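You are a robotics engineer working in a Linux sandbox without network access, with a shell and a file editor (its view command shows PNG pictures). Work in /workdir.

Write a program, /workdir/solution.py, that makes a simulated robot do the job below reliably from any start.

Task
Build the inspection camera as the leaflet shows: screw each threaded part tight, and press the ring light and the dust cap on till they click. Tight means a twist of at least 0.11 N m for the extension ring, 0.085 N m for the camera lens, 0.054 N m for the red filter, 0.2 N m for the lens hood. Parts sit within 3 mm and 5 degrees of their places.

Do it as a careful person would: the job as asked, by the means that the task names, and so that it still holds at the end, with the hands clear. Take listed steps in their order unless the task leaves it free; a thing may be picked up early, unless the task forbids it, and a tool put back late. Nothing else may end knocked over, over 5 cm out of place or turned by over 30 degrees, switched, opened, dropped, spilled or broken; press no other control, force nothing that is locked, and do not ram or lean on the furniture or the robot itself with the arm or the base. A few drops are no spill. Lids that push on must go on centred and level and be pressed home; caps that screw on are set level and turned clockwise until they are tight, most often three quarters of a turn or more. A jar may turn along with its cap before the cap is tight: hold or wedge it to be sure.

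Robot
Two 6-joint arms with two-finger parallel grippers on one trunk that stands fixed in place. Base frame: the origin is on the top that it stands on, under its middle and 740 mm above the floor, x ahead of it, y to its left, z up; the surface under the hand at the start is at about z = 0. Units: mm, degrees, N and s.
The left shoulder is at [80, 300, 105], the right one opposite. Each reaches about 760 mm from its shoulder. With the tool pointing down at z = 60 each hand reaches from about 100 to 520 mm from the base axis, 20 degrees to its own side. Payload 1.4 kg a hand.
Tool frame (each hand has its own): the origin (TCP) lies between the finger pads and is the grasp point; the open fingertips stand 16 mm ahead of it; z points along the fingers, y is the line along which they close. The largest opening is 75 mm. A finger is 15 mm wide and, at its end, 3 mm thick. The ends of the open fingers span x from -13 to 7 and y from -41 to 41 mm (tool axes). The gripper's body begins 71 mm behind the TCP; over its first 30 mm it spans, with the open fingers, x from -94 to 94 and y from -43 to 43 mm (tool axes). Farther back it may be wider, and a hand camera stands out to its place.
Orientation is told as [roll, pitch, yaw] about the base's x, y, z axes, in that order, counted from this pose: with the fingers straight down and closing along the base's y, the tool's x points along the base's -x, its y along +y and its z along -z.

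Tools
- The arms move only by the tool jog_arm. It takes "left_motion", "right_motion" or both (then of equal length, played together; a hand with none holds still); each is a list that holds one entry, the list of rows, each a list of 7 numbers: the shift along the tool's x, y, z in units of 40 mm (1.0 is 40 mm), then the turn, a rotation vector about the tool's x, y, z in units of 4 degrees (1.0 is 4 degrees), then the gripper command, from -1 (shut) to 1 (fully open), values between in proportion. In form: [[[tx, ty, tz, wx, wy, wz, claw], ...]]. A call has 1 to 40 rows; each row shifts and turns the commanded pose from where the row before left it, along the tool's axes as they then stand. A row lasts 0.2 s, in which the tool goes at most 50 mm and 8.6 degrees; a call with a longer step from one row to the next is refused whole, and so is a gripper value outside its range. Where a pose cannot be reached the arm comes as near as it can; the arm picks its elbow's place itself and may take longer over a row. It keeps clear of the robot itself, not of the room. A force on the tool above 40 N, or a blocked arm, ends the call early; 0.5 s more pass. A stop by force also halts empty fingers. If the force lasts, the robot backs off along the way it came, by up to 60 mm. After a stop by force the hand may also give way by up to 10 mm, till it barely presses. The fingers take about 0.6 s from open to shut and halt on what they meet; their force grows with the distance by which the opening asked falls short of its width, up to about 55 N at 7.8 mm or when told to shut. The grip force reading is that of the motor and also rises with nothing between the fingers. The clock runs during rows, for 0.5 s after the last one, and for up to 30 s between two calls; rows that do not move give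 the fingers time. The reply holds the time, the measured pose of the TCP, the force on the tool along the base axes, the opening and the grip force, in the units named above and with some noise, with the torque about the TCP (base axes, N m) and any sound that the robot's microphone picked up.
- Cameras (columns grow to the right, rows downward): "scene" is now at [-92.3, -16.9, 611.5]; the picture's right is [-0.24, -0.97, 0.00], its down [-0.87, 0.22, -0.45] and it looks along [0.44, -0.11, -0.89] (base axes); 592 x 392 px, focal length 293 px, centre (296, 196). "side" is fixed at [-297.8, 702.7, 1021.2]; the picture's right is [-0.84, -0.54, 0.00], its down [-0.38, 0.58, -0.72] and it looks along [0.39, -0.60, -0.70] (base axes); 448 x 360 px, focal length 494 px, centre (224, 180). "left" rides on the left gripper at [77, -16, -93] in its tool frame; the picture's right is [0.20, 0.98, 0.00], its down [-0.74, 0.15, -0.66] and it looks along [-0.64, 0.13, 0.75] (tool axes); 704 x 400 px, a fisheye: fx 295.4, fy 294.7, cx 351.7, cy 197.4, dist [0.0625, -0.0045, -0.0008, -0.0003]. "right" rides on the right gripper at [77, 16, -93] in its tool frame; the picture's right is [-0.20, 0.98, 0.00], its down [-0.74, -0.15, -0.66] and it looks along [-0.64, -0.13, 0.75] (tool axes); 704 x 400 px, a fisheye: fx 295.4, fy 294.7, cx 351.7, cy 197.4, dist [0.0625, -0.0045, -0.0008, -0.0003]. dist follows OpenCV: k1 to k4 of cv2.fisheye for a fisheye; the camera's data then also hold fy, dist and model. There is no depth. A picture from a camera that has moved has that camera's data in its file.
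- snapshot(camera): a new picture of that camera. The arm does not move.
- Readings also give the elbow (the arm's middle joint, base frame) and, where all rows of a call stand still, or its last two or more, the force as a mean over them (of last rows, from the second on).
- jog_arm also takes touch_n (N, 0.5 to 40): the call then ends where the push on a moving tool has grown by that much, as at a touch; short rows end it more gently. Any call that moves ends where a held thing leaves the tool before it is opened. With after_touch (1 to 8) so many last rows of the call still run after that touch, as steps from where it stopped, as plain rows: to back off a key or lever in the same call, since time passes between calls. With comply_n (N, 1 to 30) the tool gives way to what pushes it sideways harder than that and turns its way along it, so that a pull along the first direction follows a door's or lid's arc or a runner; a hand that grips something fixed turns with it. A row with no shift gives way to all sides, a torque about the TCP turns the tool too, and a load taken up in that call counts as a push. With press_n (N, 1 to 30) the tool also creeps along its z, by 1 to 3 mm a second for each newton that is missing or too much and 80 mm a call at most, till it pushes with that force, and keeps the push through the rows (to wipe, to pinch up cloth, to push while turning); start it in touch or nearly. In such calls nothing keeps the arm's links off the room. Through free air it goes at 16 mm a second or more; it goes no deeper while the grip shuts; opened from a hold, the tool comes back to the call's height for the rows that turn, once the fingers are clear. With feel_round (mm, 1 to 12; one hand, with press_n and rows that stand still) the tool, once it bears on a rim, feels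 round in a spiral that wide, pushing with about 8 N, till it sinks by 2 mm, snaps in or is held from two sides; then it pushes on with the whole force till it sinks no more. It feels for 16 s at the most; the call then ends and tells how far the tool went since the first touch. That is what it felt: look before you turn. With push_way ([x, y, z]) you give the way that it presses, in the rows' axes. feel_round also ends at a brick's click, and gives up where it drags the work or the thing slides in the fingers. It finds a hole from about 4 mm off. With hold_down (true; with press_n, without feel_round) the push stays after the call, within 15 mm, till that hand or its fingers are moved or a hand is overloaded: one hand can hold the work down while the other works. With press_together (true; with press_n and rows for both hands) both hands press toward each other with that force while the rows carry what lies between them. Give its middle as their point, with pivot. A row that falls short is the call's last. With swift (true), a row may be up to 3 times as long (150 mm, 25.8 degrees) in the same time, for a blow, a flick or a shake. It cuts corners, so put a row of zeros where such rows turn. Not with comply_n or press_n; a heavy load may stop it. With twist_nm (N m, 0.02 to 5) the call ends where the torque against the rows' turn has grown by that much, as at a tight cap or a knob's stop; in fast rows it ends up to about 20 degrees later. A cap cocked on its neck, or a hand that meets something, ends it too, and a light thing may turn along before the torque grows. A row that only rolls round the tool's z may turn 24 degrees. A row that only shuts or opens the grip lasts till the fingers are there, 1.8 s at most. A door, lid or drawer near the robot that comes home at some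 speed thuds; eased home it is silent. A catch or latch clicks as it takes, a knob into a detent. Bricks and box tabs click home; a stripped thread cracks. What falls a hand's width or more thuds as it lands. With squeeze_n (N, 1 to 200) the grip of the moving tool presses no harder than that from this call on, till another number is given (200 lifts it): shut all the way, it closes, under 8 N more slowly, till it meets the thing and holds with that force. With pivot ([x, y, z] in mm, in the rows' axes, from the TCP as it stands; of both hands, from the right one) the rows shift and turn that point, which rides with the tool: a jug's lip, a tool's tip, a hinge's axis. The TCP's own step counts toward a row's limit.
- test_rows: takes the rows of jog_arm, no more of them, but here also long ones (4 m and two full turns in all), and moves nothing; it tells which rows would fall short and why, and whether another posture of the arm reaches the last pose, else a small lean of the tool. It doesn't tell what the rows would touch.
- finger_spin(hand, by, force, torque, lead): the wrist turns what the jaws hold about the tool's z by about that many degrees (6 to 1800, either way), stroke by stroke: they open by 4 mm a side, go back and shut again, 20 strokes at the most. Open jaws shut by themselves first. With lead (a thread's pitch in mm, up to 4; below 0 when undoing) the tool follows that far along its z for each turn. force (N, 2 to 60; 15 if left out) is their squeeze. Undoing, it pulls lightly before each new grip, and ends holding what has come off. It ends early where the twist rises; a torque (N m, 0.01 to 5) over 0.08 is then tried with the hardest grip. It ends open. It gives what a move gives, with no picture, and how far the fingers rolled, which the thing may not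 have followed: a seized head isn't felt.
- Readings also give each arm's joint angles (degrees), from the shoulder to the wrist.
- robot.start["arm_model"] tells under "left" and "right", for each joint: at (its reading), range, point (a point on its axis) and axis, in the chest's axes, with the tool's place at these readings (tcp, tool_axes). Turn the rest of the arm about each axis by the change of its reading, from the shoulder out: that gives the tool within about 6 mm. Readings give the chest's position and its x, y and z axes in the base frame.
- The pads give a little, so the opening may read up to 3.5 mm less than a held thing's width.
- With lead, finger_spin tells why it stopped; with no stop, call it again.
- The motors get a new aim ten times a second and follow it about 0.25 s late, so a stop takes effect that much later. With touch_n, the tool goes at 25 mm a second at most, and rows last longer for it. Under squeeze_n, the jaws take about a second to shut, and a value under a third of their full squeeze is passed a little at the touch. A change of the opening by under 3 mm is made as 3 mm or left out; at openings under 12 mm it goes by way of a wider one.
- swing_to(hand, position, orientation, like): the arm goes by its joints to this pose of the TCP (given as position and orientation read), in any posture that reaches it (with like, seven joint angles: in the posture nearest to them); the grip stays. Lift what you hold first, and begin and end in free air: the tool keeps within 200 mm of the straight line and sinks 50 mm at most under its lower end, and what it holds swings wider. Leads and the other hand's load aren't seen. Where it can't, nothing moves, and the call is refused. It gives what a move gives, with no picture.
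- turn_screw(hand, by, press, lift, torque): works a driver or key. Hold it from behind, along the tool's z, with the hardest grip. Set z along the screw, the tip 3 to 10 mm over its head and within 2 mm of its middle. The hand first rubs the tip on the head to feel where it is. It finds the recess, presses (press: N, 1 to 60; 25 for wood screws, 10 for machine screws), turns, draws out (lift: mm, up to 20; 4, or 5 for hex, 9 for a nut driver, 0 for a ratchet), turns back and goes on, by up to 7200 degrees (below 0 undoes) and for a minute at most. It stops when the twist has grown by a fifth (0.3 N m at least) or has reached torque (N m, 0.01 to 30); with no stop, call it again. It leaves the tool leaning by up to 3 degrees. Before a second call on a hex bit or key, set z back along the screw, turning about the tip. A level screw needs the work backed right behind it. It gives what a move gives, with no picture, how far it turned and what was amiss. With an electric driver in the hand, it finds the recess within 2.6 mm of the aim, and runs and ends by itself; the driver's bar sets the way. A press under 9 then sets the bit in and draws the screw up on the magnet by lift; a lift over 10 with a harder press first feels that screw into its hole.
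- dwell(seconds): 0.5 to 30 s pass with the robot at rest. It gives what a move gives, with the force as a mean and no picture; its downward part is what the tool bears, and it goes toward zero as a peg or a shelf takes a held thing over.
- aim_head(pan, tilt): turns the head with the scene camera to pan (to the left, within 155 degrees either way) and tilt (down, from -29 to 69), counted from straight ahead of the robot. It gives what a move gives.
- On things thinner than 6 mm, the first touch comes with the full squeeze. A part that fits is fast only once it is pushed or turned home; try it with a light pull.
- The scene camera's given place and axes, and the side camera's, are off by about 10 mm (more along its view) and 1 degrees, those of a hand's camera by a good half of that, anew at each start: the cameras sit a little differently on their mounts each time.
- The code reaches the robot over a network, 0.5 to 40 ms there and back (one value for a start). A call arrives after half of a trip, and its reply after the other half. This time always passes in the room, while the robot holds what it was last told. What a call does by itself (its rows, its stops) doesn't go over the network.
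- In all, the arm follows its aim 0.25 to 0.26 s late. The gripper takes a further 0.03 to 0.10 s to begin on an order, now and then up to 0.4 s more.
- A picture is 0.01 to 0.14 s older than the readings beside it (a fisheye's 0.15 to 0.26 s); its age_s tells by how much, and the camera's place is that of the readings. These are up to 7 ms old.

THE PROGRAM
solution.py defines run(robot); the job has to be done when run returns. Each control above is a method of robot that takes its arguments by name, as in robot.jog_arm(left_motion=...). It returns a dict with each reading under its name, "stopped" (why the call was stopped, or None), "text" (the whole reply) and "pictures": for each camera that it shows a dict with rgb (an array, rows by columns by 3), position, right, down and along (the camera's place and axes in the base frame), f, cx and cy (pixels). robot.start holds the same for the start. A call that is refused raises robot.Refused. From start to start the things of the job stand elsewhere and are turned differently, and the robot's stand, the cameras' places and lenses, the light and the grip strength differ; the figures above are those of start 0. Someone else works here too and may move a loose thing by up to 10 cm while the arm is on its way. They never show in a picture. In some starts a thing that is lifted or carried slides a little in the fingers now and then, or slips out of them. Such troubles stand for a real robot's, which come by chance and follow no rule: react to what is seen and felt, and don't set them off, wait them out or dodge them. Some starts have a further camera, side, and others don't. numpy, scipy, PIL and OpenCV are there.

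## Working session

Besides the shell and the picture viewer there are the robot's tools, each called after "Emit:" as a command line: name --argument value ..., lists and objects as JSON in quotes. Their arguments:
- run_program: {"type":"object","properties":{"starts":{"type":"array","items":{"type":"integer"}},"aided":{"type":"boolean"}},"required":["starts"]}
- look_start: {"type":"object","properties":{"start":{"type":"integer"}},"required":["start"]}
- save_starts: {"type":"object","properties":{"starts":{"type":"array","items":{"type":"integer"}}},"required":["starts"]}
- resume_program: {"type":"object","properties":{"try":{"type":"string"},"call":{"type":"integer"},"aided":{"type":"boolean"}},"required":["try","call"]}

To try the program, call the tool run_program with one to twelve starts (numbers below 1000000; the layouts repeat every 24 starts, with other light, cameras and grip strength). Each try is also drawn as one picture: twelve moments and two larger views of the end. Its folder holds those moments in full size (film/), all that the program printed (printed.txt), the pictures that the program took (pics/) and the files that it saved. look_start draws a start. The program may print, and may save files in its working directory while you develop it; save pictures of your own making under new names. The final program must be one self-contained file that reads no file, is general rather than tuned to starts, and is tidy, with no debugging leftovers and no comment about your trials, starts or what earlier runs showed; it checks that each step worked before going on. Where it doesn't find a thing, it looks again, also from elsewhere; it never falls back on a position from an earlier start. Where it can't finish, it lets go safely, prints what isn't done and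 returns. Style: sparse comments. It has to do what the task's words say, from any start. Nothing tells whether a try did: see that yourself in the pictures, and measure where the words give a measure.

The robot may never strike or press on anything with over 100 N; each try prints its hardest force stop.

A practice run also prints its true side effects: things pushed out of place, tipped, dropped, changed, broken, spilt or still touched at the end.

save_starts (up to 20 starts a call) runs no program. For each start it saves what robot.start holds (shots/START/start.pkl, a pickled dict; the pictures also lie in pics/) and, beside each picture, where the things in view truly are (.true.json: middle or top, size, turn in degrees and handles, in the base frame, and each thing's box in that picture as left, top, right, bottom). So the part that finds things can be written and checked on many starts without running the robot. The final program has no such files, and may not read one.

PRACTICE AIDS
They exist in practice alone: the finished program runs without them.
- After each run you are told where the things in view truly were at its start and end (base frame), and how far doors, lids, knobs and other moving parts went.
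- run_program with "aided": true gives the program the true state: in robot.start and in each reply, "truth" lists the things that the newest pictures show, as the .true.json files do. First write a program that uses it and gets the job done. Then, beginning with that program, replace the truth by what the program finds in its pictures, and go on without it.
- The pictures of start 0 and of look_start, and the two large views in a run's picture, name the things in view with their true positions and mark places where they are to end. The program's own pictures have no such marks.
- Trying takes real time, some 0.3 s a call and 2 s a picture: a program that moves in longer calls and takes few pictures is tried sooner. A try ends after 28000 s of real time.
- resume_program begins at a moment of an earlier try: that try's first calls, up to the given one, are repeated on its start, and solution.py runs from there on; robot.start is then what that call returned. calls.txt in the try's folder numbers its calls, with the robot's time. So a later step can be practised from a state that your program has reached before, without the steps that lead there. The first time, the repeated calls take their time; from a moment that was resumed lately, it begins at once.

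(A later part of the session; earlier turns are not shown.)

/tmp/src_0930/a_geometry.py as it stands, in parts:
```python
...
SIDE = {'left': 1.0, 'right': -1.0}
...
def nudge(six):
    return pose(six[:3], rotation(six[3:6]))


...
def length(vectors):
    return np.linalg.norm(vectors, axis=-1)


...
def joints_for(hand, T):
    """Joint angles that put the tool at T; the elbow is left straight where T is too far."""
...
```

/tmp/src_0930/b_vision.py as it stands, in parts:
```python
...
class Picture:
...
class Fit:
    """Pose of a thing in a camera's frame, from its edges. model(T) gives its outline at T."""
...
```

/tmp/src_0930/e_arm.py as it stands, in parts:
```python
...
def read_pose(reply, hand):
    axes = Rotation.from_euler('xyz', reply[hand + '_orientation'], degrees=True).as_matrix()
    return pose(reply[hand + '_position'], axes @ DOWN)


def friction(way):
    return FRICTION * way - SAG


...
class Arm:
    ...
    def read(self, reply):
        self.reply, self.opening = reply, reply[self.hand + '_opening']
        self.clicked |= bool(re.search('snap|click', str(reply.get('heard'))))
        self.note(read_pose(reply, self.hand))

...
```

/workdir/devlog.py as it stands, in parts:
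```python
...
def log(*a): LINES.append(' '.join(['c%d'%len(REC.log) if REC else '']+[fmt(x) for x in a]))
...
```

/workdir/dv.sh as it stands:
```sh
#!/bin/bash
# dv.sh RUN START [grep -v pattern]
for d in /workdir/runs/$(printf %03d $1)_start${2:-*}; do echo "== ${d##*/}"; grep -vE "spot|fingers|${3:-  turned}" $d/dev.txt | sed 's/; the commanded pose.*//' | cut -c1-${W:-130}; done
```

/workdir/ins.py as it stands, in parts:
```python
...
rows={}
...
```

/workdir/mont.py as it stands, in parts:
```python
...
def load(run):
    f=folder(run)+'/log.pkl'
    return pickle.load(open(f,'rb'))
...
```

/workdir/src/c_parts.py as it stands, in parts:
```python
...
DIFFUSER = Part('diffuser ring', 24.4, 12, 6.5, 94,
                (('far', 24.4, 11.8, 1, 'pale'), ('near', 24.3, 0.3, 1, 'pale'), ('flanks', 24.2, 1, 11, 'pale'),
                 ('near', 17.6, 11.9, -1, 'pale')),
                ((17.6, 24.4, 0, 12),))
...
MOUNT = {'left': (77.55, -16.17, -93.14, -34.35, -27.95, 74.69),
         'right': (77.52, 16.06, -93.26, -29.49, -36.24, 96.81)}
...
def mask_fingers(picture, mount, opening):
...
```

```bash
cd /workdir && export OMP_NUM_THREADS=1; W=130 ./dv.sh 26 35 | awk -F'[c ]' '$2>=440 && $2<=620'; python3 fm.py "26.35:range(484,497)" 3 1.4
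```

```text
c450 unsettled [-1.48 -2.18 -2.40]
c452   press 12 [-0.6 1.5 76.3] r77 F10 T 0.01 true 1,1,45 t3 y47 | 236,-141 y-125
c453   press 18 [-0.5 1.4 74.7] r77 F15 T 0.03 true 1,1,43 t3 y48 | 236,-141 y-125
c454   ! jog_arm  {'heard': 'snap'}
c454   press 23 [-0.5 0.5 71.1] r77 F19 T -0.09 true 1,-1,42 t0 y48 | 236,-141 y-125
c454 done [-0.5 0.5 71.1] r77 F19 T -0.09 true 1,-1,42 t0 y48 | 236,-141 y-125
c458 measured ring light 0.98 [-0.61 -0.37 -0.66 -0.27 0.28 -0.00]
c458 MOUNTED light 237,-142,42 y-77 t0 | body 236,-141,0 y-125 t0
c471 picked diffuser ring right 72.00 0.00 46.90
c487 unsettled [-2.15 -3.23 -0.79]
c496 unsettled [-0.77 -1.64 -0.55]
c496 over [-2.4 -3.0 107.7] r108 F-1 T 0.04 true -1,-3,107 t2 y38 | 236,-141 y-125
c497 down [1.2 1.7 103.8] r108 F1 T -0.01 true 2,1,104 t1 y38 | 236,-141 y-125
c498 stirred [-1.2 0.1 101.2] r90 F-1 T -0.01 true -0,1,100 t2 y20 | 236,-141 y-125
c498 again [-1.19 0.13 101.25]
c513 unsettled [0.48 -0.01 -2.56]
c513 over [-0.3 0.7 110.8] r108 F1 T -0.03 true 1,0,111 t0 y38 | 236,-141 y-125
c514 down [-0.2 1.1 103.2] r108 F1 T -0.01 true 1,1,104 t0 y38 | 236,-141 y-125
c515 stirred [-1.6 0.0 100.5] r90 F-1 T 0.01 true -0,1,100 t2 y21 | 236,-141 y-125
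c515 again [-1.57 0.04 100.46]
c525 unsettled [-0.09 0.27 -2.25]
c534 unsettled [0.08 -1.52 -0.15]
c534 over [1.2 2.5 108.4] r108 F0 T -0.01 true 2,3,108 t0 y38 | 236,-141 y-125
c535 down [0.7 2.0 104.1] r108 F0 T 0.00 true 1,2,104 t0 y38 | 236,-141 y-125
c536 stirred [-0.9 -0.4 100.3] r90 F-1 T 0.02 true -0,0,99 t1 y20 | 236,-141 y-125
c536 again [-0.93 -0.37 100.27]
c536 TROUBLE the diffuser ring does not go in ring 236,-141,99 y-105 t1 | body 236,-141,0 y-125 t0
c561 picked diffuser ring right 108.00 0.00 46.90
c577 unsettled [-0.45 -0.86 -1.16]
c581 over [0.2 0.6 107.5] r108 F-0 T 0.02 true 1,0,108 t0 y38 | 236,-141 y-125
c582 down [0.5 1.7 105.5] r107 F1 T 0.03 true 2,1,105 t1 y38 | 236,-141 y-125
c583 stirred [0.1 1.2 101.9] r89 F-1 T 0.01 true 1,1,102 t1 y19 | 236,-141 y-125
c583 again [0.14 1.20 101.93]
c599 unsettled [0.69 -0.15 -0.38]
c599 over [-0.2 -0.4 107.7] r108 F-1 T 0.00 true 1,-1,108 t1 y38 | 236,-141 y-125
c600 down [0.5 0.5 104.6] r108 F1 T 0.01 true 2,-1,105 t1 y38 | 236,-141 y-125
c601 stirred [-1.2 0.7 100.4] r89 F-1 T 0.03 true -0,0,100 t1 y19 | 236,-141 y-125
c601 again [-1.16 0.75 100.41]
c615 unsettled [-0.38 -0.91 -1.88]
c615 over [1.1 0.6 108.8] r108 F-0 T 0.04 true 2,0,109 t1 y38 | 236,-141 y-125
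c616 down [0.9 2.4 105.5] r108 F1 T -0.02 true 2,1,105 t1 y38 | 236,-141 y-125
c617 stirred [-0.5 -1.2 100.2] r89 F-0 T 0.03 true -0,-2,100 t1 y19 | 236,-141 y-125
c617 again [-0.48 -1.16 100.16]
c617 TROUBLE the diffuser ring does not go in ring 236,-143,100 y-106 t1 | body 236,-141,0 y-125 t0
c619 tested 12 7 
c620 tested 13 0 
1
```

View /workdir/v/a.png

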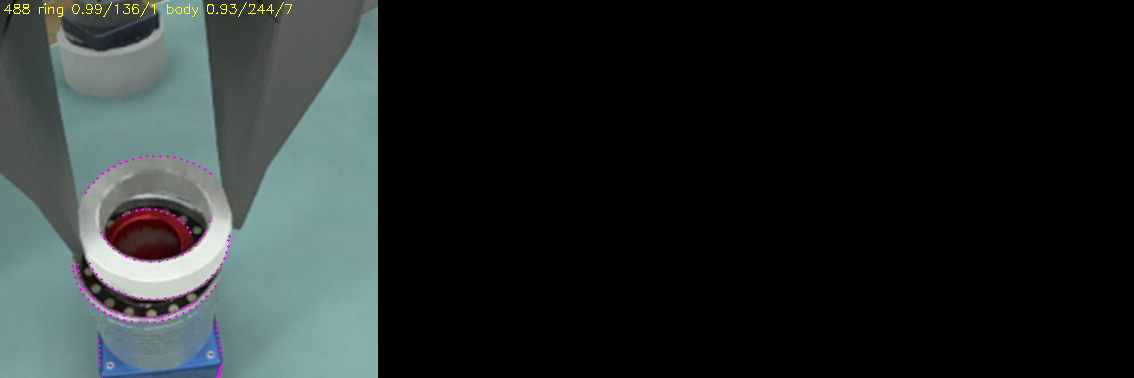

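```bash
cd /workdir && export OMP_NUM_THREADS=1; cat > fr.py <<'E'
import glob,pickle,types,sys,os
m=types.ModuleType('sol');sys.modules['sol']=m
exec(''.join(open(f).read() for f in sorted(glob.glob('/workdir/src/[a-z]_*.py'))+['/workdir/devlog.py']),m.__dict__)
from sol import *
def moves(F):
    c='/tmp/mv_'+F.split('/')[-1]+'.pkl'
    if os.path.exists(c): return pickle.load(open(c,'rb'))
    d=pickle.load(open(F+'/log.pkl','rb'));T={};Q={};out=[]
    for i,e in enumerate(d['log']):
        a,r=e['args'],e['r']
        if not r: continue
        if e['call']=='swing_to':
            h=a['hand'];T[h]=read_pose({h+'_position':a['position'],h+'_orientation':a['orientation']},h);Q[h]=joints_for(h,read_pose(r,h))
        if e['call']=='jog_arm':
            h='left' if 'left_motion' in a else 'right';aims=[joints_for(h,T[h])]
            for row in a[h+'_motion'][0]:
                T[h]=T[h]@nudge(np.array(row[:6])*[40,40,40,4,4,4]);aims.append(joints_for(h,T[h]))
            q=joints_for(h,read_pose(r,h))
            if not r['stopped']: out.append(dict(c=i+1,h=h,aims=np.array(aims),q0=Q[h],q=q,F=np.array(r.get(h+'_mean force',r[h+'_ft_force'])),open=r[h+'_opening']))
            Q[h]=q
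    pickle.dump(out,open(c,'wb'));return out
if __name__=='__main__':
  for F in sorted(sum([glob.glob('/workdir/runs/%03d_*'%int(a)) for a in sys.argv[1:]],[])):
    M=moves(F)
    for h in SIDE:
        up=[[] for _ in range(6)];dn=[[] for _ in range(6)]
        for v in M:
            A=v['aims']
            if v['h']!=h or len(A)<8 or np.abs(A[-1]-A[-4]).max()>.01 or abs(v['F'][2])>4: continue
            for j in range(6):
                s=np.sign(v['q'][j]-v['q0'][j])
                if abs(v['q'][j]-v['q0'][j])>1 and (s*A[:,j]).max()<s*A[-1,j]+.02: (up if s>0 else dn)[j].append(A[-1,j]-v['q'][j])
        if sum(map(len,up))>60:
            u=np.array([np.median(x) if x else np.nan for x in up]);w=np.array([np.median(x) if x else np.nan for x in dn])
            print(F[-11:],h[0],'fr',(u-w)/2,'sag',-(u+w)/2, np.array([np.std(x) for x in up]))
E
python3 fr.py 25 26 2>/dev/null
```

```text
025_start16 r fr [0.34 1.21 1.01 1.18  nan 0.92] sag [-0.24 -0.21  0.41 -0.04   nan -0.07] [0.2  0.45 0.23 0.48  nan 0.18]
025_start19 l fr [0.32 1.01 1.07 1.27  nan 0.84] sag [ 0.05 -0.06  0.2   0.09   nan  0.05] [0.3  0.39 0.33 0.25 0.09 0.35]
025_start26 r fr [0.39 1.11 0.93 0.91  nan 1.09] sag [-0.05  0.12  0.21  0.15   nan -0.  ] [0.16 0.45 0.31 0.39 0.   0.23]
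025_start27 l fr [0.45 1.08 0.91 1.35 1.04 0.76] sag [ 0.12  0.21  0.23 -0.17 -0.19  0.08] [0.2  0.47 0.45 0.46 0.27 0.29]
025_start27 r fr [0.51 1.19 0.8  0.89 0.7  0.75] sag [ 0.06  0.09  0.14 -0.04  0.72  0.01] [0.16 0.31 0.24 0.37 0.   0.22]
025_start29 l fr [0.25 0.99 0.88 1.03 0.88 0.76] sag [-0.02  0.09 -0.03  0.27  0.04  0.09] [0.32 0.48 0.29 0.31 0.2  0.25]
025_start29 r fr [ 0.4   1.11  0.96  1.14 -0.26  0.88] sag [ 0.1   0.14  0.1  -0.01 -0.49  0.07] [0.21 0.44 0.24 0.27 0.26 0.3 ]
025_start32 r fr [0.47 1.2  1.03 1.19  nan 0.72] sag [ 0.01  0.2   0.17  0.04   nan -0.05] [0.1  0.14 0.15 0.15  nan 0.12]
026_start33 r fr [0.46 0.92 1.07 1.01 0.78 0.92] sag [ 0.19 -0.06  0.1   0.17 -0.23  0.11] [0.12 0.33 0.23 0.17 0.   0.38]
026_start34 r fr [0.44 1.11 0.93 1.13 1.21 0.99] sag [ 0.03 -0.21  0.08  0.41  0.38 -0.05] [0.17 0.34 0.4  0.39 0.   0.19]
026_start35 r fr [0.46 1.06 0.8  0.98  nan 0.82] sag [-0.02  0.28 -0.61  0.7    nan  0.16] [0.34 0.39 0.43 0.35 0.17 0.25]
026_start36 l fr [0.34 1.23 0.94 1.07 0.65 0.77] sag [ 0.01  0.09 -0.08  0.18  0.06  0.  ] [0.26 0.47 0.39 0.4  0.04 0.24]
026_start37 l fr [0.46 1.23 1.   1.04  nan 0.76] sag [ 0.01  0.15  0.11  0.04   nan -0.  ] [0.14 0.29 0.18 0.19  nan 0.25]
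026_start37 r fr [0.49 1.27 1.09 1.22  nan 0.82] sag [ 0.02  0.22  0.17  0.     nan -0.15] [0.11 0.41 0.27 0.25 0.02 0.27]
026_start38 r fr [0.37 0.76 0.78 0.96 0.81 0.91] sag [ 0.03  0.23 -0.24  0.23 -0.15 -0.02] [0.23 0.43 0.39 0.31 0.41 0.24]
026_start39 l fr [0.49 1.26 0.96 1.03 0.78 1.02] sag [ 0.01  0.05 -0.02  0.3   0.1   0.05] [0.3  0.39 0.34 0.26 0.22 0.28]
026_start40 r fr [0.47 1.19 1.08 1.24 0.92 0.92] sag [-0.01  0.01  0.14  0.03 -0.15  0.  ] [0.17 0.36 0.28 0.55 0.   0.28]
```

```bash
cd /workdir && export OMP_NUM_THREADS=1; cat > /tmp/fr2.py <<'E'
from fr import *
import matplotlib
E
python3 /tmp/fr2.py 2>&1 | tail -1; cat > fr2.py <<'E'
from fr import *
# residual of (aim-q) against the friction model, as a tool shift, through a run
for run in sys.argv[1:]:
    F=glob.glob('/workdir/runs/%03d_start%s'%(int(run.split('.')[0]),run.split('.')[1]))[0];M=moves(F)
    sw=[int(l.split()[0].strip('.:')) for l in open(F+'/calls.txt') if 'swing' in l];print(run,'swings',sw)
    h=max(SIDE,key=lambda h:sum(v['h']==h for v in M))
    for a in range(0,M[-1]['c'],40):
        R=[[] for _ in range(6)]
        for v in M:
            A=v['aims']
            if v['h']!=h or not a<=v['c']<a+40 or len(A)<7 or np.abs(A[-1]-A[-4]).max()>.01 or abs(v['F'][2])>4: continue
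            for j in range(6):
                s=np.sign(v['q'][j]-v['q0'][j])
                if abs(v['q'][j]-v['q0'][j])>1 and (s*A[:,j]).max()<s*A[-1,j]+.02: R[j].append(A[-1,j]-v['q'][j]-friction(s)[j])
        print(a,np.array([np.median(x) if x else np.nan for x in R]),[len(x) for x in R])
E
python3 fr2.py 26.35 26.38 2>/dev/null
```

```text
ModuleNotFoundError: No module named 'matplotlib'
26.35 swings [1, 6, 22, 28, 40, 50, 58, 66, 88, 1071]
0 [ 0.23  0.2   0.09 -0.13   nan  0.03] [2, 2, 2, 1, 0, 2]
40 [ 0.02  0.03 -0.08 -0.34   nan  0.06] [9, 7, 6, 3, 0, 7]
80 [-0.27  0.26 -0.07  0.22   nan -0.3 ] [2, 4, 6, 5, 0, 3]
120 [  nan  0.23  0.93 -0.28   nan -0.08] [0, 1, 1, 2, 0, 4]
160 [ 0.34 -0.08  0.82 -0.44   nan -0.06] [1, 2, 3, 4, 0, 3]
200 [ 0.15 -0.02  0.58 -0.35   nan -0.21] [2, 3, 5, 5, 0, 4]
240 [  nan   nan   nan -0.19   nan -0.22] [0, 0, 0, 1, 0, 4]
280 [-0.07  0.11  0.39 -0.27   nan -0.  ] [2, 5, 7, 8, 0, 2]
320 [  nan -0.    0.57 -0.38   nan -0.38] [0, 1, 1, 2, 0, 4]
360 [  nan  0.16  0.7  -0.67   nan -0.35] [0, 1, 2, 1, 0, 2]
400 [-0.34 -0.18  0.53 -0.56   nan -0.53] [3, 7, 9, 6, 0, 5]
440 [-0.16  0.2   0.62 -0.64   nan -0.76] [3, 5, 7, 7, 0, 3]
480 [  nan -0.21  0.86 -0.63   nan -0.36] [0, 4, 4, 4, 0, 4]
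520 [-0.06 -0.2   0.75 -0.55 -0.04 -0.33] [1, 7, 8, 9, 1, 3]
560 [-0.14 -0.63  0.96 -0.8    nan -0.27] [2, 5, 5, 6, 0, 4]
600 [ 0.26  0.03  1.03 -0.82  0.01 -0.35] [1, 7, 7, 9, 1, 4]
640 [-0.01 -0.49  1.55 -0.89   nan -0.26] [2, 5, 5, 5, 0, 4]
680 [ 0.15 -0.05  0.96 -0.87  0.08 -0.11] [1, 8, 8, 10, 1, 4]
720 [ 0.05 -0.22  1.07 -0.97   nan -0.14] [2, 5, 5, 5, 0, 4]
760 [ 0.07 -0.16  1.03 -0.93 -0.17 -0.09] [1, 7, 7, 8, 1, 4]
800 [ 0.11 -0.01  1.01 -1.16   nan -0.2 ] [2, 6, 6, 7, 0, 4]
840 [ 0.32 -0.2   0.99 -0.99  0.09  0.01] [1, 6, 7, 7, 1, 4]
880 [-0.05 -0.14  1.28 -0.94   nan -0.13] [2, 5, 7, 7, 0, 2]
920 [  nan -0.38  1.16 -0.77   nan  0.03] [0, 4, 2, 3, 0, 4]
960 [ 0.26 -0.5   0.98 -0.8   0.04 -0.12] [3, 8, 11, 13, 1, 4]
1000 [  nan -0.79  1.32 -0.64   nan -0.25] [0, 4, 3, 3, 0, 4]
1040 [-0.48 -0.34  1.04 -0.85 -0.41 -0.24] [2, 4, 7, 7, 1, 4]
26.38 swings [1, 6, 20, 251, 252, 632]
0 [ 0.18  0.03  0.17 -0.03  0.48 -0.01] [5, 6, 8, 8, 2, 5]
40 [  nan -0.29  0.59  0.05   nan -0.04] [0, 2, 2, 3, 0, 3]
80 [  nan   nan   nan   nan   nan -0.29] [0, 0, 0, 0, 0, 3]
120 [-0.22 -0.85  0.76 -0.07 -0.03 -0.52] [1, 6, 8, 6, 1, 4]
160 [  nan   nan   nan   nan   nan -0.03] [0, 0, 0, 0, 0, 3]
200 [ 0.09 -0.53  1.03 -0.44   nan  0.11] [1, 1, 3, 3, 0, 3]
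240 [-0.47  0.15 -0.33  0.24  0.01  0.03] [3, 3, 6, 6, 2, 3]
280 [  nan -0.24  0.34  0.07   nan  0.07] [0, 1, 2, 2, 0, 3]
320 [  nan   nan   nan -0.06   nan  0.07] [0, 0, 0, 1, 0, 3]
360 [-0.05 -0.17  0.17  0.31  0.35  0.13] [2, 6, 7, 6, 1, 4]
400 [-0.31 -0.19  0.45 -0.23   nan -0.01] [3, 8, 7, 8, 0, 3]
440 [-0.02 -0.18  0.45 -0.16  0.28  0.22] [1, 8, 10, 8, 1, 5]
480 [  nan -0.45  0.68 -0.35   nan  0.18] [0, 3, 4, 5, 0, 6]
520 [  nan   nan   nan   nan   nan -0.44] [0, 0, 0, 0, 0, 2]
560 [ 0.02  0.3   0.83 -0.64 -0.16 -0.34] [1, 3, 6, 7, 1, 2]
600 [-0.05  0.01  0.81 -0.49 -0.5  -0.17] [3, 4, 8, 5, 2, 5]
```

```bash
cd /workdir && export OMP_NUM_THREADS=1; cat > /tmp/fr3.py <<'E'
from fr import *
from scipy.linalg import expm
S=np.array([40,40,40,4,4,4])
def screw(v):
    w=np.radians(v[3:]);M=np.zeros((4,4));M[:3,:3]=[[0,-w[2],w[1]],[w[2],0,-w[0]],[-w[1],w[0],0]];M[:3,3]=v[:3];return expm(M)
H={'plain':lambda r:nudge(r*S),'r2':lambda r:nudge(r.round(2)*S),'r3':lambda r:nudge(r.round(3)*S),'screw':lambda r:screw(r*S),
   'dead':lambda r:nudge(r*S*np.repeat([length(r[:3])*40>0.3,length(r[3:])*4>.1],3))}
for run in sys.argv[1:]:
  F=glob.glob('/workdir/runs/%03d_start%s'%(int(run.split('.')[0]),run.split('.')[1]))[0];d=pickle.load(open(F+'/log.pkl','rb'))
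  print(run,set(k for e in d['log'] for k in e['r'] if not k.startswith(('left_','right_'))))
  for name,f in H.items():
    T={};Q={};R=[[] for _ in range(6)]
    for i,e in enumerate(d['log']):
        a,r=e['args'],e['r']
        if e['call']=='swing_to':
            h=a['hand'];T[h]=read_pose({h+'_position':a['position'],h+'_orientation':a['orientation']},h);Q[h]=joints_for(h,read_pose(r,h))
        if e['call']=='jog_arm':
            h='left' if 'left_motion' in a else 'right';A=[joints_for(h,T[h])]
            for row in a[h+'_motion'][0]: T[h]=T[h]@f(np.array(row[:6]));A.append(joints_for(h,T[h]))
            A=np.array(A);q=joints_for(h,read_pose(r,h));q0=Q[h];Q[h]=q
            if len(A)<7 or np.abs(A[-1]-A[-4]).max()>.01 or abs(r[h+'_ft_force'][2])>4: continue
            for j in range(6):
                s=np.sign(q[j]-q0[j])
                if abs(q[j]-q0[j])>1 and (s*A[:,j]).max()<s*A[-1,j]+.02: R[j].append(A[-1,j]-q[j]-friction(s)[j])
    print(name,np.array([np.sqrt(np.mean(np.square(x))) for x in R]))
E
python3 /tmp/fr3.py 26.35 26.38 2>/dev/null; sed -n '100,104p' runs/026_start35/calls.txt | cut -c1-400
```

```text
26.35 {'head pan, tilt', 'chest position', 'every row is in reach', 'chest axes', 'heard', 'pictures', 'time', 'stopped', "right joints allow a turn about the tool's z of", "left joints allow a turn about the tool's z of", 'text', 'truth', 'taken'}
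plain [0.3  0.41 0.94 0.78 0.18 0.32]
r2 [2.04 1.65 2.48 2.25 0.39 3.18]
r3 [0.3  0.47 1.09 0.87 0.38 0.29]
screw [16.71  9.1   7.53 17.54  4.27 33.54]
dead [1.39 1.79 3.08 2.24 0.48 1.82]
26.38 {'head pan, tilt', 'chest position', 'every row is in reach', 'chest axes', 'heard', 'pictures', 'time', 'stopped', "right joints allow a turn about the tool's z of", "left joints allow a turn about the tool's z of", 'text', 'truth', 'taken'}
plain [0.31 0.6  0.76 0.49 0.5  0.33]
r2 [3.01 1.74 2.51 1.54 1.06 2.99]
r3 [0.35 0.6  0.82 0.54 0.5  0.33]
screw [17.03  8.14  4.11  6.49  0.87 15.83]
dead [0.32 0.61 0.89 0.71 0.58 0.32]
100 192.4 s jog_arm
101 193.9 s jog_arm
102 195.4 s jog_arm
103 197.1 s jog_arm
104 198.8 s jog_arm
```

```bash
cd /workdir && W=130 ./dv.sh 26 34 | awk -F'[c ]' '$2>=345 && $2<=440'; W=130 ./dv.sh 26 36 | awk -F'[c ]' '$2>=405 && $2<=442 || $2>=525 && $2<=552';  W=130 ./dv.sh 26 38 | awk -F'[c ]' '$2>=590'
```

```text
c349 unsettled [1.29 0.53 -0.61]
c350 picked ring light right 108.00 0.00 53.40
c365 over [0.5 -0.1 108.0] r109 F-1 T 0.00 true -1,-1,108 t1 y-53 | 200,-55 y-51
c366 down [-0.7 -3.2 103.0] r109 F3 T 0.04 true -2,-4,103 t1 y-53 | 200,-55 y-51
c367 stirred [-4.4 -2.7 102.8] r91 F3 T 0.02 true -5,-3,103 t1 y-70 | 200,-55 y-51
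c367 again [-4.40 -2.73 102.84]
c376 over [-0.2 -0.2 107.5] r108 F-0 T 0.00 true -1,-1,107 t1 y-53 | 200,-55 y-51
c377 down [-1.3 -3.0 103.1] r108 F3 T 0.03 true -2,-4,103 t1 y-53 | 200,-55 y-51
c378 stirred [-4.6 -4.0 102.9] r90 F3 T 0.06 true -5,-4,103 t1 y-70 | 200,-55 y-51
c378 again [-4.64 -4.01 102.92]
c385 over [-0.3 -0.2 107.4] r108 F-1 T 0.02 true -1,-1,108 t1 y-53 | 200,-55 y-51
c386 down [-0.6 -3.7 103.1] r108 F5 T 0.01 true -2,-4,103 t1 y-53 | 200,-55 y-51
c387 stirred [-5.5 -3.9 103.5] r91 F0 T 0.01 true -5,-4,103 t1 y-70 | 200,-55 y-51
c387 again [-5.46 -3.90 103.55]
c387 TROUBLE the ring light does not go in light 195,-59,103 y-121 t1 | body 200,-55,0 y-51 t0
c389 tested 9 7 
c390 tested 14 0 
c400 tested 2 7 
c401 tested 1 0 
c418 unsettled [0.32 -1.06 0.03]
c419 picked ring light right 108.00 0.00 52.60
c422 tested 8 0 
c436 over [-0.1 -0.6 105.8] r108 F-1 T 0.01 true 0,-1,105 t1 y-59 | 200,-55 y-51
c437 down [-0.0 -2.1 102.4] r108 F0 T 0.02 true -1,-2,102 t1 y-59 | 200,-55 y-51
c438 stirred [-2.6 -2.8 96.8] r91 F-3 T 0.04 true -3,-1,96 t2 y-76 | 200,-55 y-51
c439 deep [-1.5 -1.6 48.3] r108 F2 T -0.02 true -2,-2,48 t1 y-58 | 200,-55 y-51
c440 stirred [-1.6 0.2 47.5] r79 F0 T 0.05 true -0,-0,47 t1 y-86 | 199,-55 y-52
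c407 picked diffuser ring left 108.00 0.00 46.90
c421 over [0.2 -0.1 107.7] r109 F-1 T 0.02 true -1,-3,108 t1 y-178 | 273,127 y-171
c422 down [-1.2 -0.0 102.3] r108 F6 T 0.04 true -2,-2,103 t0 y-179 | 273,127 y-171
c423 stirred [-1.7 2.3 102.8] r90 F2 T 0.04 true -3,-0,103 t1 y163 | 273,127 y-171
c423 again [-1.72 2.29 102.83]
c432 over [-0.3 -0.4 107.6] r108 F-1 T 0.00 true -1,-2,108 t1 y-179 | 273,127 y-171
c433 down [-0.4 -0.3 102.7] r108 F3 T 0.00 true -1,-2,103 t1 y-179 | 273,127 y-171
c434 stirred [-2.3 2.0 102.5] r90 F3 T 0.04 true -3,-0,103 t0 y163 | 273,127 y-171
c434 again [-2.31 2.02 102.49]
c440 over [0.1 -0.5 107.4] r108 F-0 T -0.02 true -1,-2,108 t1 y-179 | 273,127 y-171
c441 down [0.8 -0.3 102.4] r108 F1 T -0.01 true -0,-3,103 t1 y-179 | 273,127 y-171
c442 stirred [-1.7 2.5 102.5] r91 F3 T 0.04 true -3,-0,103 t1 y164 | 273,127 y-171
c442 again [-1.65 2.52 102.52]
c442 TROUBLE the diffuser ring does not go in ring 270,127,103 y-7 t1 | body 273,127,0 y-171 t0
c537 over [-0.5 0.0 109.0] r108 F0 T -0.03 true -4,7,109 t1 y11 | 273,127 y-171
c538 down [-1.5 0.7 105.3] r108 F6 T 0.00 true -5,8,106 t0 y11 | 273,127 y-171
c539 stirred [2.9 -0.7 105.0] r89 F2 T 0.07 true -1,7,105 t1 y-6 | 273,127 y-172
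c539 again [2.90 -0.71 104.97]
c547 over [0.1 0.4 110.3] r108 F0 T 0.01 true -0,-1,110 t0 y12 | 273,127 y-172
c548 down [-0.7 0.8 101.8] r108 F1 T 0.01 true -1,-1,102 t0 y11 | 273,127 y-172
c549 stirred [0.4 1.3 96.0] r89 F-1 T 0.06 true 1,-0,96 t1 y-7 | 273,128 y-172
c550 deep [-2.2 0.7 96.1] r107 F1 T -0.15 true 1,-0,96 t0 y-3 | 270,127 y-158
c551 stirred [-1.1 1.1 95.4] r77 F3 T 0.04 true 1,-0,96 t0 y-33 | 270,127 y-158
c596 unsettled [2.45 4.06 -1.18]
c605 unsettled [1.52 -1.10 -1.25]
c605 over [-0.4 0.2 120.0] r108 F-1 T 0.01 true -0,0,120 t1 y179 | 200,-149 y4
c606 down [0.5 1.7 115.8] r107 F1 T -0.03 true -0,1,116 t1 y179 | 200,-149 y4
c607 stirred [-2.7 -0.0 113.5] r88 F0 T 0.02 true -3,0,114 t1 y160 | 200,-149 y4
c609 deep [-13.5 -0.5 113.4] r33 F6 T 0.06 true -12,-1,112 t3 y107 | 200,-149 y4
c610 again [-14.60 0.16 116.38]
c619 over [-0.3 -0.4 119.4] r107 F-1 T -0.02 true -0,-1,119 t1 y179 | 200,-149 y4
c620 down [1.1 1.3 116.7] r107 F1 T -0.02 true 1,1,117 t1 y179 | 200,-149 y4
c621 stirred [-0.7 -0.3 111.4] r89 F-2 T 0.03 true -1,0,111 t1 y160 | 200,-149 y4
c623 deep [-0.4 0.5 110.8] r35 F4 T 0.01 true -0,1,111 t1 y107 | 200,-149 y4
c625   press 12 [-0.4 2.6 135.7] r35 F11 T -0.04 true -0,1,110 t1 y107 | 200,-149 y4
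c626   ! jog_arm  {'heard': 'snap'}
c626   press 18 [0.2 2.2 134.5] r35 F17 T -0.05 true -0,1,110 t1 y107 | 200,-149 y4
c626 done [0.2 2.2 134.5] r35 F17 T -0.05 true -0,1,110 t1 y107 | 200,-149 y4
c630 measured dust cap 1.00 [0.34 0.15 0.77 0.11 -0.17 -0.00]
c630 MOUNTED cap 200,-149,110 y111 t0 | body 200,-149,0 y4 t0
c633 END body 200,-149,0 y4 t0 | ring 200,-149,44 y-74 t0 | lens 200,-149,56 y84 t0 | filter 200,-149,91 y173 t0 | light 200,-149,
```

```bash
cd /workdir && export OMP_NUM_THREADS=1; python3 fm.py "26.36:range(408,422) 26.36:range(524,548)" 4 1.15
```

```text
12
```

View /workdir/v/a.png

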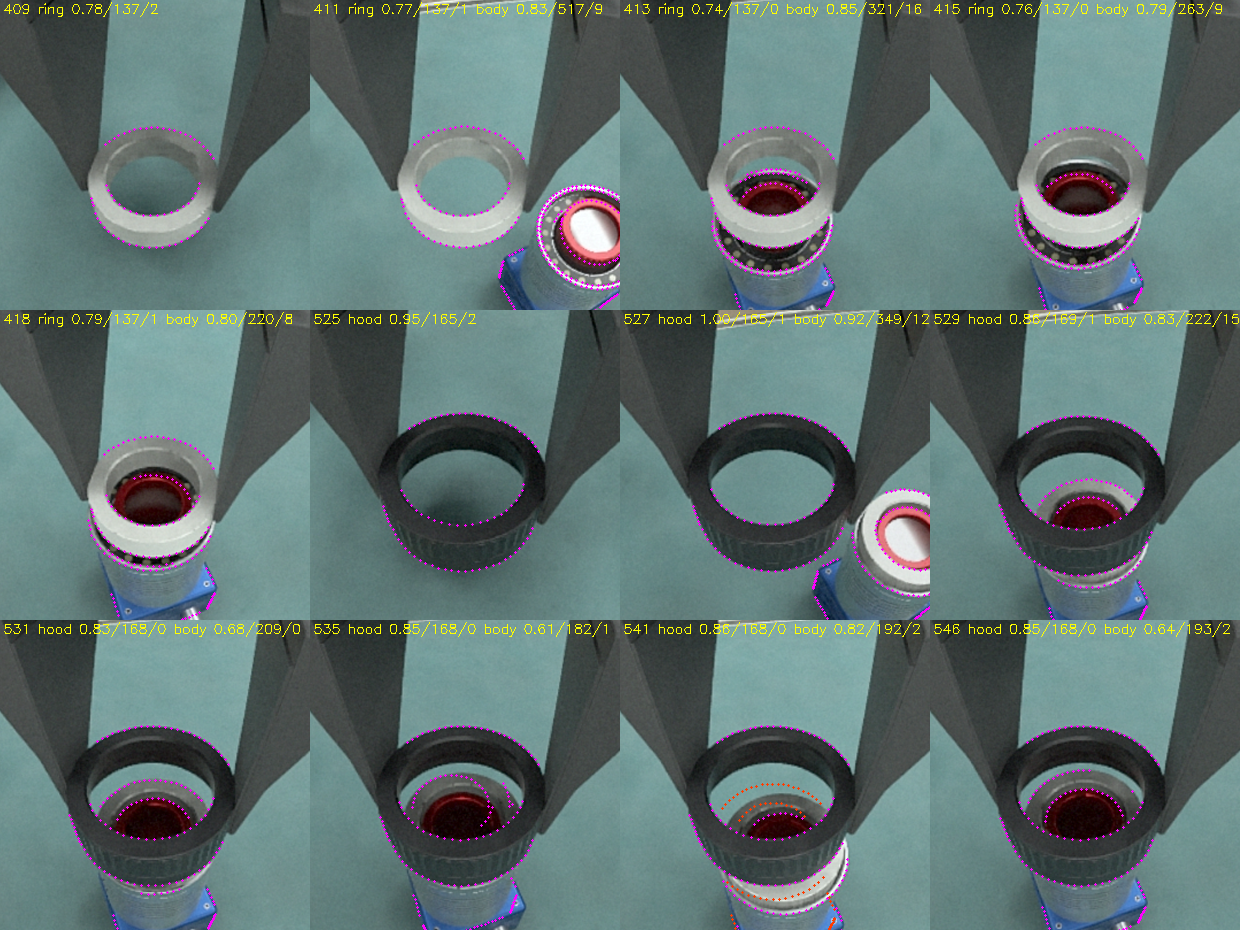

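```bash
cd /workdir && cat shadow.py; cat ins.py; head -c 1200 es.py
```

```text
# python3 shadow.py [patch code] [runs] : replays traces through the current estimator
import glob,pickle,sys,types,numpy as np,cv2
from multiprocessing import Pool
def module(patch=''):
    m=types.ModuleType('sol');sys.modules['sol']=m
    exec(''.join(open(f).read() for f in sorted(glob.glob('/workdir/src/[a-z]_*.py'))+['/workdir/devlog.py'])+'\n'+patch,m.__dict__);return m
def shadow(f,patch=''):
    m=module(patch);run=f.split('/')[-1][:-4];a=run.split('.');BY={p.name:p for p in m.PARTS}
    class R: start=pickle.load(open('/workdir/runs/%03d_start%s/log.pkl'%(int(a[0]),a[1]),'rb'))['start']
    J=m.Job(R);arms={a.hand:a for a in J.arms};ev=pickle.load(open(f,'rb'));out=dict(run=run,over=[],fits=[],lost=[]);cur={}
    P=lambda p:m.Picture({**p,'rgb':cv2.imdecode(p['png'],1)})
    def lf(picture,part,model,fit,taken,belief):
        arm=cur['arm']
        if fit.count>30: out['fits'].append(dict(call=cur['call'],hand=arm.hand,part=part.name,q=arm.q,play=cur['play'],held=arm.holding and arm.holding.name,pose=fit.pose,info=fit.information,support=fit.support,taken=taken,count=fit.count,shift=sys._getframe(1).f_locals.get('shift'),known=sys._getframe(1).f_locals.get('known'),surprise=getattr(belief,'surprise',0),truth=cur['truth'].get(part.name),n=len(J.stack),target=part.name==cur['target']))
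    m.log_fit=lf;way={h:np.zeros(6) for h in arms}
    def state(s):
        J.placed=[BY[n] for n in s['placed'] if BY[n] in J.belief.slots];J.stack={BY[n]:BY[n].seat+h for n,h in s['stack'].items()};J.leaflet=s['leaflet']
        for h,a in arms.items(): a.holding=BY.get(s['holding'][h]);a.opening=s['opening'][h]
    fing={h:[e for e in ev if e[0]=='find_fingers' and e[1]==h] for h in arms}
    for h,arm in arms.items():
        def snap(arm=arm):
            e=fing[arm.hand].pop(0);arm.opening=e[3]['opening'][arm.hand];return P(e[2])
        arm.grip=lambda *a:None;arm.snapshot=snap;J.find_fingers(arm)
    for e in ev:
        arm=arms.get(e[1]) if len(e)>1 else None
        if e[0]=='note':
            q0=arm.q;arm.aim=e[3];arm.note(e[2]);mv=np.clip((abs(arm.q-q0)-.06)/(2*m.PLAY),0,1)
            way[e[1]]=way[e[1]]+mv*((np.sign(arm.q-q0) if e[3] is None else np.clip((e[3]-arm.q)/.25,-1,1))-way[e[1]])
        elif e[0]=='scan':
            state(e[3]);p=P(e[2]);w=[BY[n] for n in e[4]]
            if arm: m.mask_fingers(p,J.belief.pose(arm.mount),arm.opening);J.scan(p,arm.camera,arm.keys,w)
            else: J.scan(p,lambda:p.given@J.belief.pose('scene'),['scene'],w)
        elif e[0]=='look':
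            state(e[3]);arm.snapshot=lambda:P(e[2]);cur.update(arm=arm,call=e[7],truth=e[6],play=way[e[1]],target=e[4])
            if BY[e[4]] not in J.belief.slots: break
            try: J.look(arm,BY[e[4]],e[5])
            except m.Lost: out['lost'].append((e[7],e[4]))
        elif e[0]=='in_hand': J.note_pick(arm,BY[e[2]])
        elif e[0]=='on_table': J.note_put(arm,BY[e[2]])
        elif e[0]=='inspect': J.belief.loosen(m.BODY,m.JOSTLE)
        elif e[0]=='over':
            p=BY[e[2]];t=e[3][e[2]];T=arm.tool()@J.belief.pose(p)
            out['over'].append((e[4],e[2],m.apply(T,[0,0,p.height/2])-J.place_of(m.BODY)-(t['centre']-m.true_pose(e[3]['camera body'])[:3,3]),t['tilt'],m.tilt(T)))
    return out
def job(a): return shadow(*a)
if __name__=='__main__':
    fs=sorted(glob.glob('/workdir/traces/%s.pkl'%(sys.argv[2] if len(sys.argv)>2 else '*')))
    outs=Pool(2).map(job,[(f,sys.argv[1] if len(sys.argv)>1 else '') for f in fs],1);pickle.dump(outs,open('/tmp/shadow.pkl','wb'))
    E=np.array([o[2] for r in outs for o in r['over']]);xy=np.hypot(E[:,0],E[:,1]);F=[f for r in outs for f in r['fits']]
    print('xy rms %.2f'%np.sqrt((xy**2).mean()),'z mean %.2f sd %.2f'%(E[:,2].mean(),E[:,2].std()),'worst',[(r['run'],o[0],o[1].split()[-1],np.round(o[2],1).tolist()) for r in outs for o in r['over'] if np.hypot(*o[2][:2])>1.9 or abs(o[2][2])>2.9])
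    print('surprise 50/90/99',np.percentile([f['surprise'] for f in F if f['taken']],[50,90,99]).round(1),'taken %.2f'%np.mean([f['taken'] for f in F]),'held taken %.2f'%np.mean([f['taken'] for f in F if f['held']==f['part']]),'target support',np.percentile([f['support'] for f in F if f['target'] and f['held']!=f['part']],[1,5,50]).round(2))
    for r in outs:
        for c,n in r['lost']: print(' lost',r['run'],c,n,*['s%.2f n%d su%.0f'%(f['support'],f['count'],f['surprise'])+str((f['shift'].round(1).tolist(),np.sqrt(np.diag(f['known']))[:3].round(1).tolist())) for f in r['fits'] if f['call']==c and f['part']==n])
import glob,re,sys,numpy as np
rows={}
for run in sys.argv[1].split(','):
  for d in sorted(glob.glob('/workdir/runs/%03d_start*'%int(run))):
    cur=None
    for l in open(d+'/dev.txt'):
        m=re.match(r'c\d+ picked (\w+ \w+) (left|right)',l)
        if m: cur=dict(part=m[1],hand=m[2],run=d.split('/')[-1].replace('_start','.')[1:],st=[]);rows.setdefault(m[1],[]).append(cur)
        m=re.match(r'c\d+ +(over|down|stirred|deep|turned)[^\[]*\[(.*?)\] r\S+ F(\S+) .*true (\S+) t(\d+).*\| (\S+)',l)
        if m and cur is not None and sum(s[0]=='turned' for s in cur['st'])<1:
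            b=np.array(eval(m[6]),float)-[60,300 if cur['hand']=='left' else -300];u=b/np.hypot(*b);R=np.array([u,[-u[1],u[0]]])
            e=np.array(m[2].split(),float);t=np.array(eval(m[4]),float);e[:2]=R@e[:2];t[:2]=R@t[:2]
            cur['st'].append((m[1],e,t,int(m[3])))
for p,v in rows.items():
    if p=='camera body' or len(sys.argv)>2 and p.split()[-1] not in sys.argv[2] and p.split()[0] not in sys.argv[2]: continue
    print(p)
    for c in v:
        if c['st']: print(' %-6s'%c['run'],c['hand'][0],' | '.join(('%4.1f %4.1f %4.1f '%tuple(e) if k!='turned' else '')+'(%2.0f %2.0f %3.0f)'%tuple(t) for k,e,t,f in c['st']))
# edge statistics on dumped sightings
import glob,pickle,sys,collections
import types;m=types.ModuleType('sol');sys.modules['sol']=m
exec(''.join(open(f).read() for f in sorted(glob.glob('/workdir/src/[a-d]_*.py'))),m.__dict__);globals().update({k:v for k,v in m.__dict__.items() if not k.startswith('__')})
np.set_printoptions(precision=2,suppress=True,linewidth=200)
BY={p.name:p for p in PARTS};SH=dict(zip(BY,'body ext lens filt light diff hood cap'.split()))
S=sum([pickle.load(open(f,'rb')) for f in sorted(glob.glob('/workdir/sets/*.pkl'))],[])
def pic(s):
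    p=Picture({**s['pic'],'rgb':cv2.imdecode(s['pic']['png'],1)});p.usable=cv2.imdecode(s['usable'],0);return p
def model(s):
    st={BY[k]:h for k,h in s['stack'].items()};bl=[(BY[k],T) for k,T in s['blockers']]
    return lambda T:stack_outline(st,T,bl)
def names(s,T):
    eye=inverse(T)[:3,3];out=[]
    for k,h in s['stack'].items():
        for i,e in enumerate(BY[k].edges):
            n=len(box(eye,*e[1:])) if e[0]=='box' else 2 if e[0]=='flanks' else 1
            out+=['%s%d%s'%(SH[k],i,e[0][:2])]*n
    return out
def pieces(s,p,T):
    o=model(s)(T);o.keep(p.shows(p.project(apply(T,o.points))))
    if not len(o.points):
```

```bash
cd /workdir && export OMP_NUM_THREADS=1; cat > /tmp/df.py <<'E'
from fr import *
import collections
S=[];ST=collections.defaultdict(list)
if not os.path.exists('/tmp/df.pkl'):
  for F in sorted(glob.glob('/workdir/runs/02[0156]_*')):
    d=pickle.load(open(F+'/log.pkl','rb'));op={}
    for i,e in enumerate(d['log']):
        for h in SIDE: op[h]=e['r'].get(h+'_opening',op.get(h))
        for k,f in enumerate(e.get('fits',[])):
            h=e['args']['camera']
            if f['count']>100 and length(f['pose'][:3,3])<260: ST[f['name'],op[h]<61 and k==0 and f['name']!='camera body'].append((f['support'],f['taken'],F[-11:],i+1))
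            if f['name']=='diffuser ring' and f['count']>100 and f['taken'] and length(f['pose'][:3,3])<200: S.append((F[-11:],i+1,e['r']['pictures'][h],h,op[h],f['pose'],f['support']))
  pickle.dump((S,ST),open('/tmp/df.pkl','wb'))
S,ST=pickle.load(open('/tmp/df.pkl','rb'))
for k,v in sorted(ST.items()): print(k,len(v),np.percentile([x[0] for x in v if x[1]],[0,1,5,20,50]),'untaken',sum(not x[1] for x in v))
E=DIFFUSER.edges
for name,ch in (('pale','pale pale pale pale'),('grey','grey grey grey pale'),('grey4','grey grey grey grey')):
    DIFFUSER.edges=tuple((*e[:4],c) for e,c in zip(E,ch.split()));R=[]
    for run,c,p,h,o,T,s in S:
        P=Picture({**p,'rgb':cv2.imdecode(p['png'],1)});mask_fingers(P,nudge(MOUNT[h]),o)
        f=Fit(P,partial(stack_outline,{DIFFUSER:0}),T,np.diag(np.square([1.5,1.5,1.5,1,1,1])),(4,3,2));R.append([f.support,o<50,*(f.pose-T)[:3,3]])
    R=np.array(R)
    for held in (0,1): r=R[R[:,1]==held];print(name,held,len(r),np.percentile(r[:,0],[0,5,20,50]),r[:,2:].mean(0),r[:,2:].std(0))
E
python3 /tmp/df.py
```

```text
('camera body', False) 1861 [0.59 0.71 0.77 0.84 0.9 ] untaken 21
('camera lens', False) 273 [0.48 0.65 0.81 0.93 0.96] untaken 18
('camera lens', True) 20 [0.89 0.89 0.89 0.92 0.94] untaken 0
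('diffuser ring', False) 332 [0.81 0.86 0.93 0.96 0.98] untaken 0
('diffuser ring', True) 290 [0.66 0.74 0.77 0.92 0.98] untaken 1
('dust cap', False) 197 [0.79 0.97 1.   1.   1.  ] untaken 0
('dust cap', True) 265 [0.95 0.99 1.   1.   1.  ] untaken 1
('lens hood', False) 439 [0.68 0.73 0.77 0.82 0.9 ] untaken 6
('lens hood', True) 168 [0.72 0.72 0.77 0.84 0.89] untaken 6
('red filter', False) 224 [0.78 0.79 0.81 0.85 0.95] untaken 5
('red filter', True) 110 [0.73 0.79 0.82 0.91 0.97] untaken 1
('ring light', False) 235 [0.72 0.81 0.84 0.92 0.97] untaken 0
('ring light', True) 173 [0.63 0.69 0.72 0.77 0.83] untaken 0
pale 0 155 [0.71 0.77 0.94 0.98] [-0.    0.01  0.08] [0.06 0.08 0.26]
pale 1 218 [0.7  0.77 0.85 0.92] [-0.01  0.05  0.01] [0.08 0.07 0.27]
grey 0 155 [0.63 0.76 0.95 0.99] [-0.    0.02 -0.07] [0.06 0.08 0.27]
grey 1 218 [0.82 0.87 0.91 0.96] [-0.01  0.05 -0.04] [0.07 0.07 0.26]
grey4 0 155 [0.63 0.71 0.95 0.99] [-0.    0.01 -0.08] [0.05 0.1  0.29]
grey4 1 218 [0.79 0.86 0.91 0.96] [-0.    0.03  0.01] [0.07 0.07 0.27]
```

```bash
cd /workdir && export OMP_NUM_THREADS=1; cat >> ins.py <<'E'
print('stage statistics (radial, tangential), believed mean/sd and true-believed mean/sd')
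for k in ('over','down','stirred','deep'):
    v=[[s for s in c['st'] if s[0]==k][0] for cs in rows.values() for c in cs if any(s[0]==k for s in c['st'])]
    e=np.array([s[1] for s in v]);t=np.array([s[2] for s in v]);print(k,len(v),e.mean(0)[:2].round(1),e.std(0)[:2].round(1),(t-e).mean(0).round(1),(t-e).std(0).round(1),'F',np.mean([s[3] for s in v]).round(1))
E
python3 ins.py 25,26 'light' | cut -c1-150
```

```text
ring light
 25.16  r -0.1  0.2 105.8 ( 0  0 106) | -2.0  0.4 99.5 (-1 -0  99) | -3.3  0.8 91.1 (-1  2  90) | -1.4  0.6 47.6 (-0  1  47) | -1.2  1.5 47.1 (-0  1  
 25.19  l -0.3 -0.3 107.5 ( 0  0 107) | -2.4 -0.3 100.4 (-1 -1 100) | -3.9  0.5 92.1 (-2  1  91) | -1.6 -0.1 48.3 (-1  1  47) | -1.2  1.4 47.3 (-1  1 
 25.26  r -0.2  0.5 106.7 ( 0  0 107) | -1.9 -0.5 100.8 (-1 -0 101) | -2.1  1.0 91.7 (-0  1  91) | -1.3  0.5 48.0 (-1  1  48) | -0.0  0.7 46.8 ( 1  0 
 25.27  r  0.4  0.5 107.0 ( 0  0 107) |  1.3  0.4 101.4 ( 1  0 101) | -0.3  2.3 93.8 ( 1  1  93) |  1.2 -1.5 47.8 ( 1 -2  48) | -1.3  0.1 47.0 (-1 -0 
 25.29  r -0.1 -0.0 107.4 ( 0 -1 108) | -0.6 -0.3 99.4 ( 0 -1  99) | -1.6  1.2 90.8 ( 1  0  90) | -0.7  0.5 47.1 (-1 -0  48) | -0.7  1.4 46.4 ( 0  0  
 26.33  r  0.0 -0.2 107.0 ( 0 -1 107) | -0.6  0.3 101.6 ( 0  0 101) | -1.2  0.8 94.8 (-0  1  94) | -0.4  1.0 48.5 (-0  1  48) |  0.3  0.9 46.8 ( 0  0 
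 26.34  r  0.2 -0.5 108.0 (-1  0 108) | -3.1 -1.0 103.0 (-4 -0 103) | -4.5  2.5 102.8 (-5  3 103) | -0.3  0.1 107.5 (-1  0 107) | -3.2 -0.4 103.1 (-4 
 26.34  r -0.6 -0.2 105.8 (-1 -0 105) | -1.8 -1.0 102.4 (-2 -0 102) | -3.7  0.9 96.8 (-2  2  96) | -2.1  0.5 48.3 (-3  1  48) | -0.6  1.5 47.5 ( 0  0 
 26.35  r -0.2  0.1 108.7 ( 1 -1 108) |  0.5  0.5 103.4 ( 1  0 103) | -1.7  2.9 98.6 ( 1  2  98) | -1.1  0.3 47.7 ( 1  1  47) | -1.5  1.1 47.5 ( 1  1 
 26.36  l -0.2 -1.0 105.6 ( 0 -2 105) |  1.8  0.3 103.7 ( 3 -2 103) | -3.0  1.4 95.6 (-1  0  94) |  0.6  1.0 48.5 ( 2 -1  48) | -0.1  1.9 47.8 ( 1 -1 
 26.37  r -0.0  0.4 105.4 ( 1 -0 106) | -1.2 -0.5 99.6 ( 0  0 100) | -3.8  0.5 90.7 (-1  0  91) | -0.4 -0.0 47.2 ( 0  0  47) | -0.7  0.5 46.0 ( 1  1  
 26.38  r -0.1 -0.0 107.3 (-1 -1 107) |  1.2  0.4 100.4 ( 1 -1 100) | -0.9  1.6 94.3 (-1  2  93) |  0.3  1.6 47.9 (-1  1  48) |  0.5  1.1 46.9 ( 0  0 
 26.39  r -0.3  0.4 105.7 ( 0  1 106) | -1.4  0.5 99.5 (-1  0  99) | -2.3  1.8 91.0 (-0  2  91) | -0.4  0.3 47.3 ( 0  1  47) | -0.3  1.1 46.4 ( 0  1  
 26.40  r -0.3  0.5 106.2 ( 1  0 105) | -1.8 -0.3 99.5 ( 0  0  98) | -2.5  2.0 89.2 ( 0  2  88) | -0.8  0.7 47.8 ( 0  1  46) | -0.3  1.3 47.4 ( 0  1  
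stage statistics (radial, tangential), believed mean/sd and true-believed mean/sd
over 97 [-0.1 -0. ] [0.5 0.4] [ 0.2 -0.1  0.1] [1.  0.9 0.7] F -0.6
down 97 [-0.3  0.1] [1.2 0.7] [ 0.3 -0.4  0.1] [1.2 1.1 0.7] F 1.7
stirred 97 [-1.2  0.6] [1.3 1. ] [ 0.7 -0.1  0.1] [1.4 1.  0.8] F 0.6
deep 88 [-0.1  0.3] [1.3 1.2] [ 0.  -0.1  0.3] [0.8 0.8 0.9] F 4.8
```

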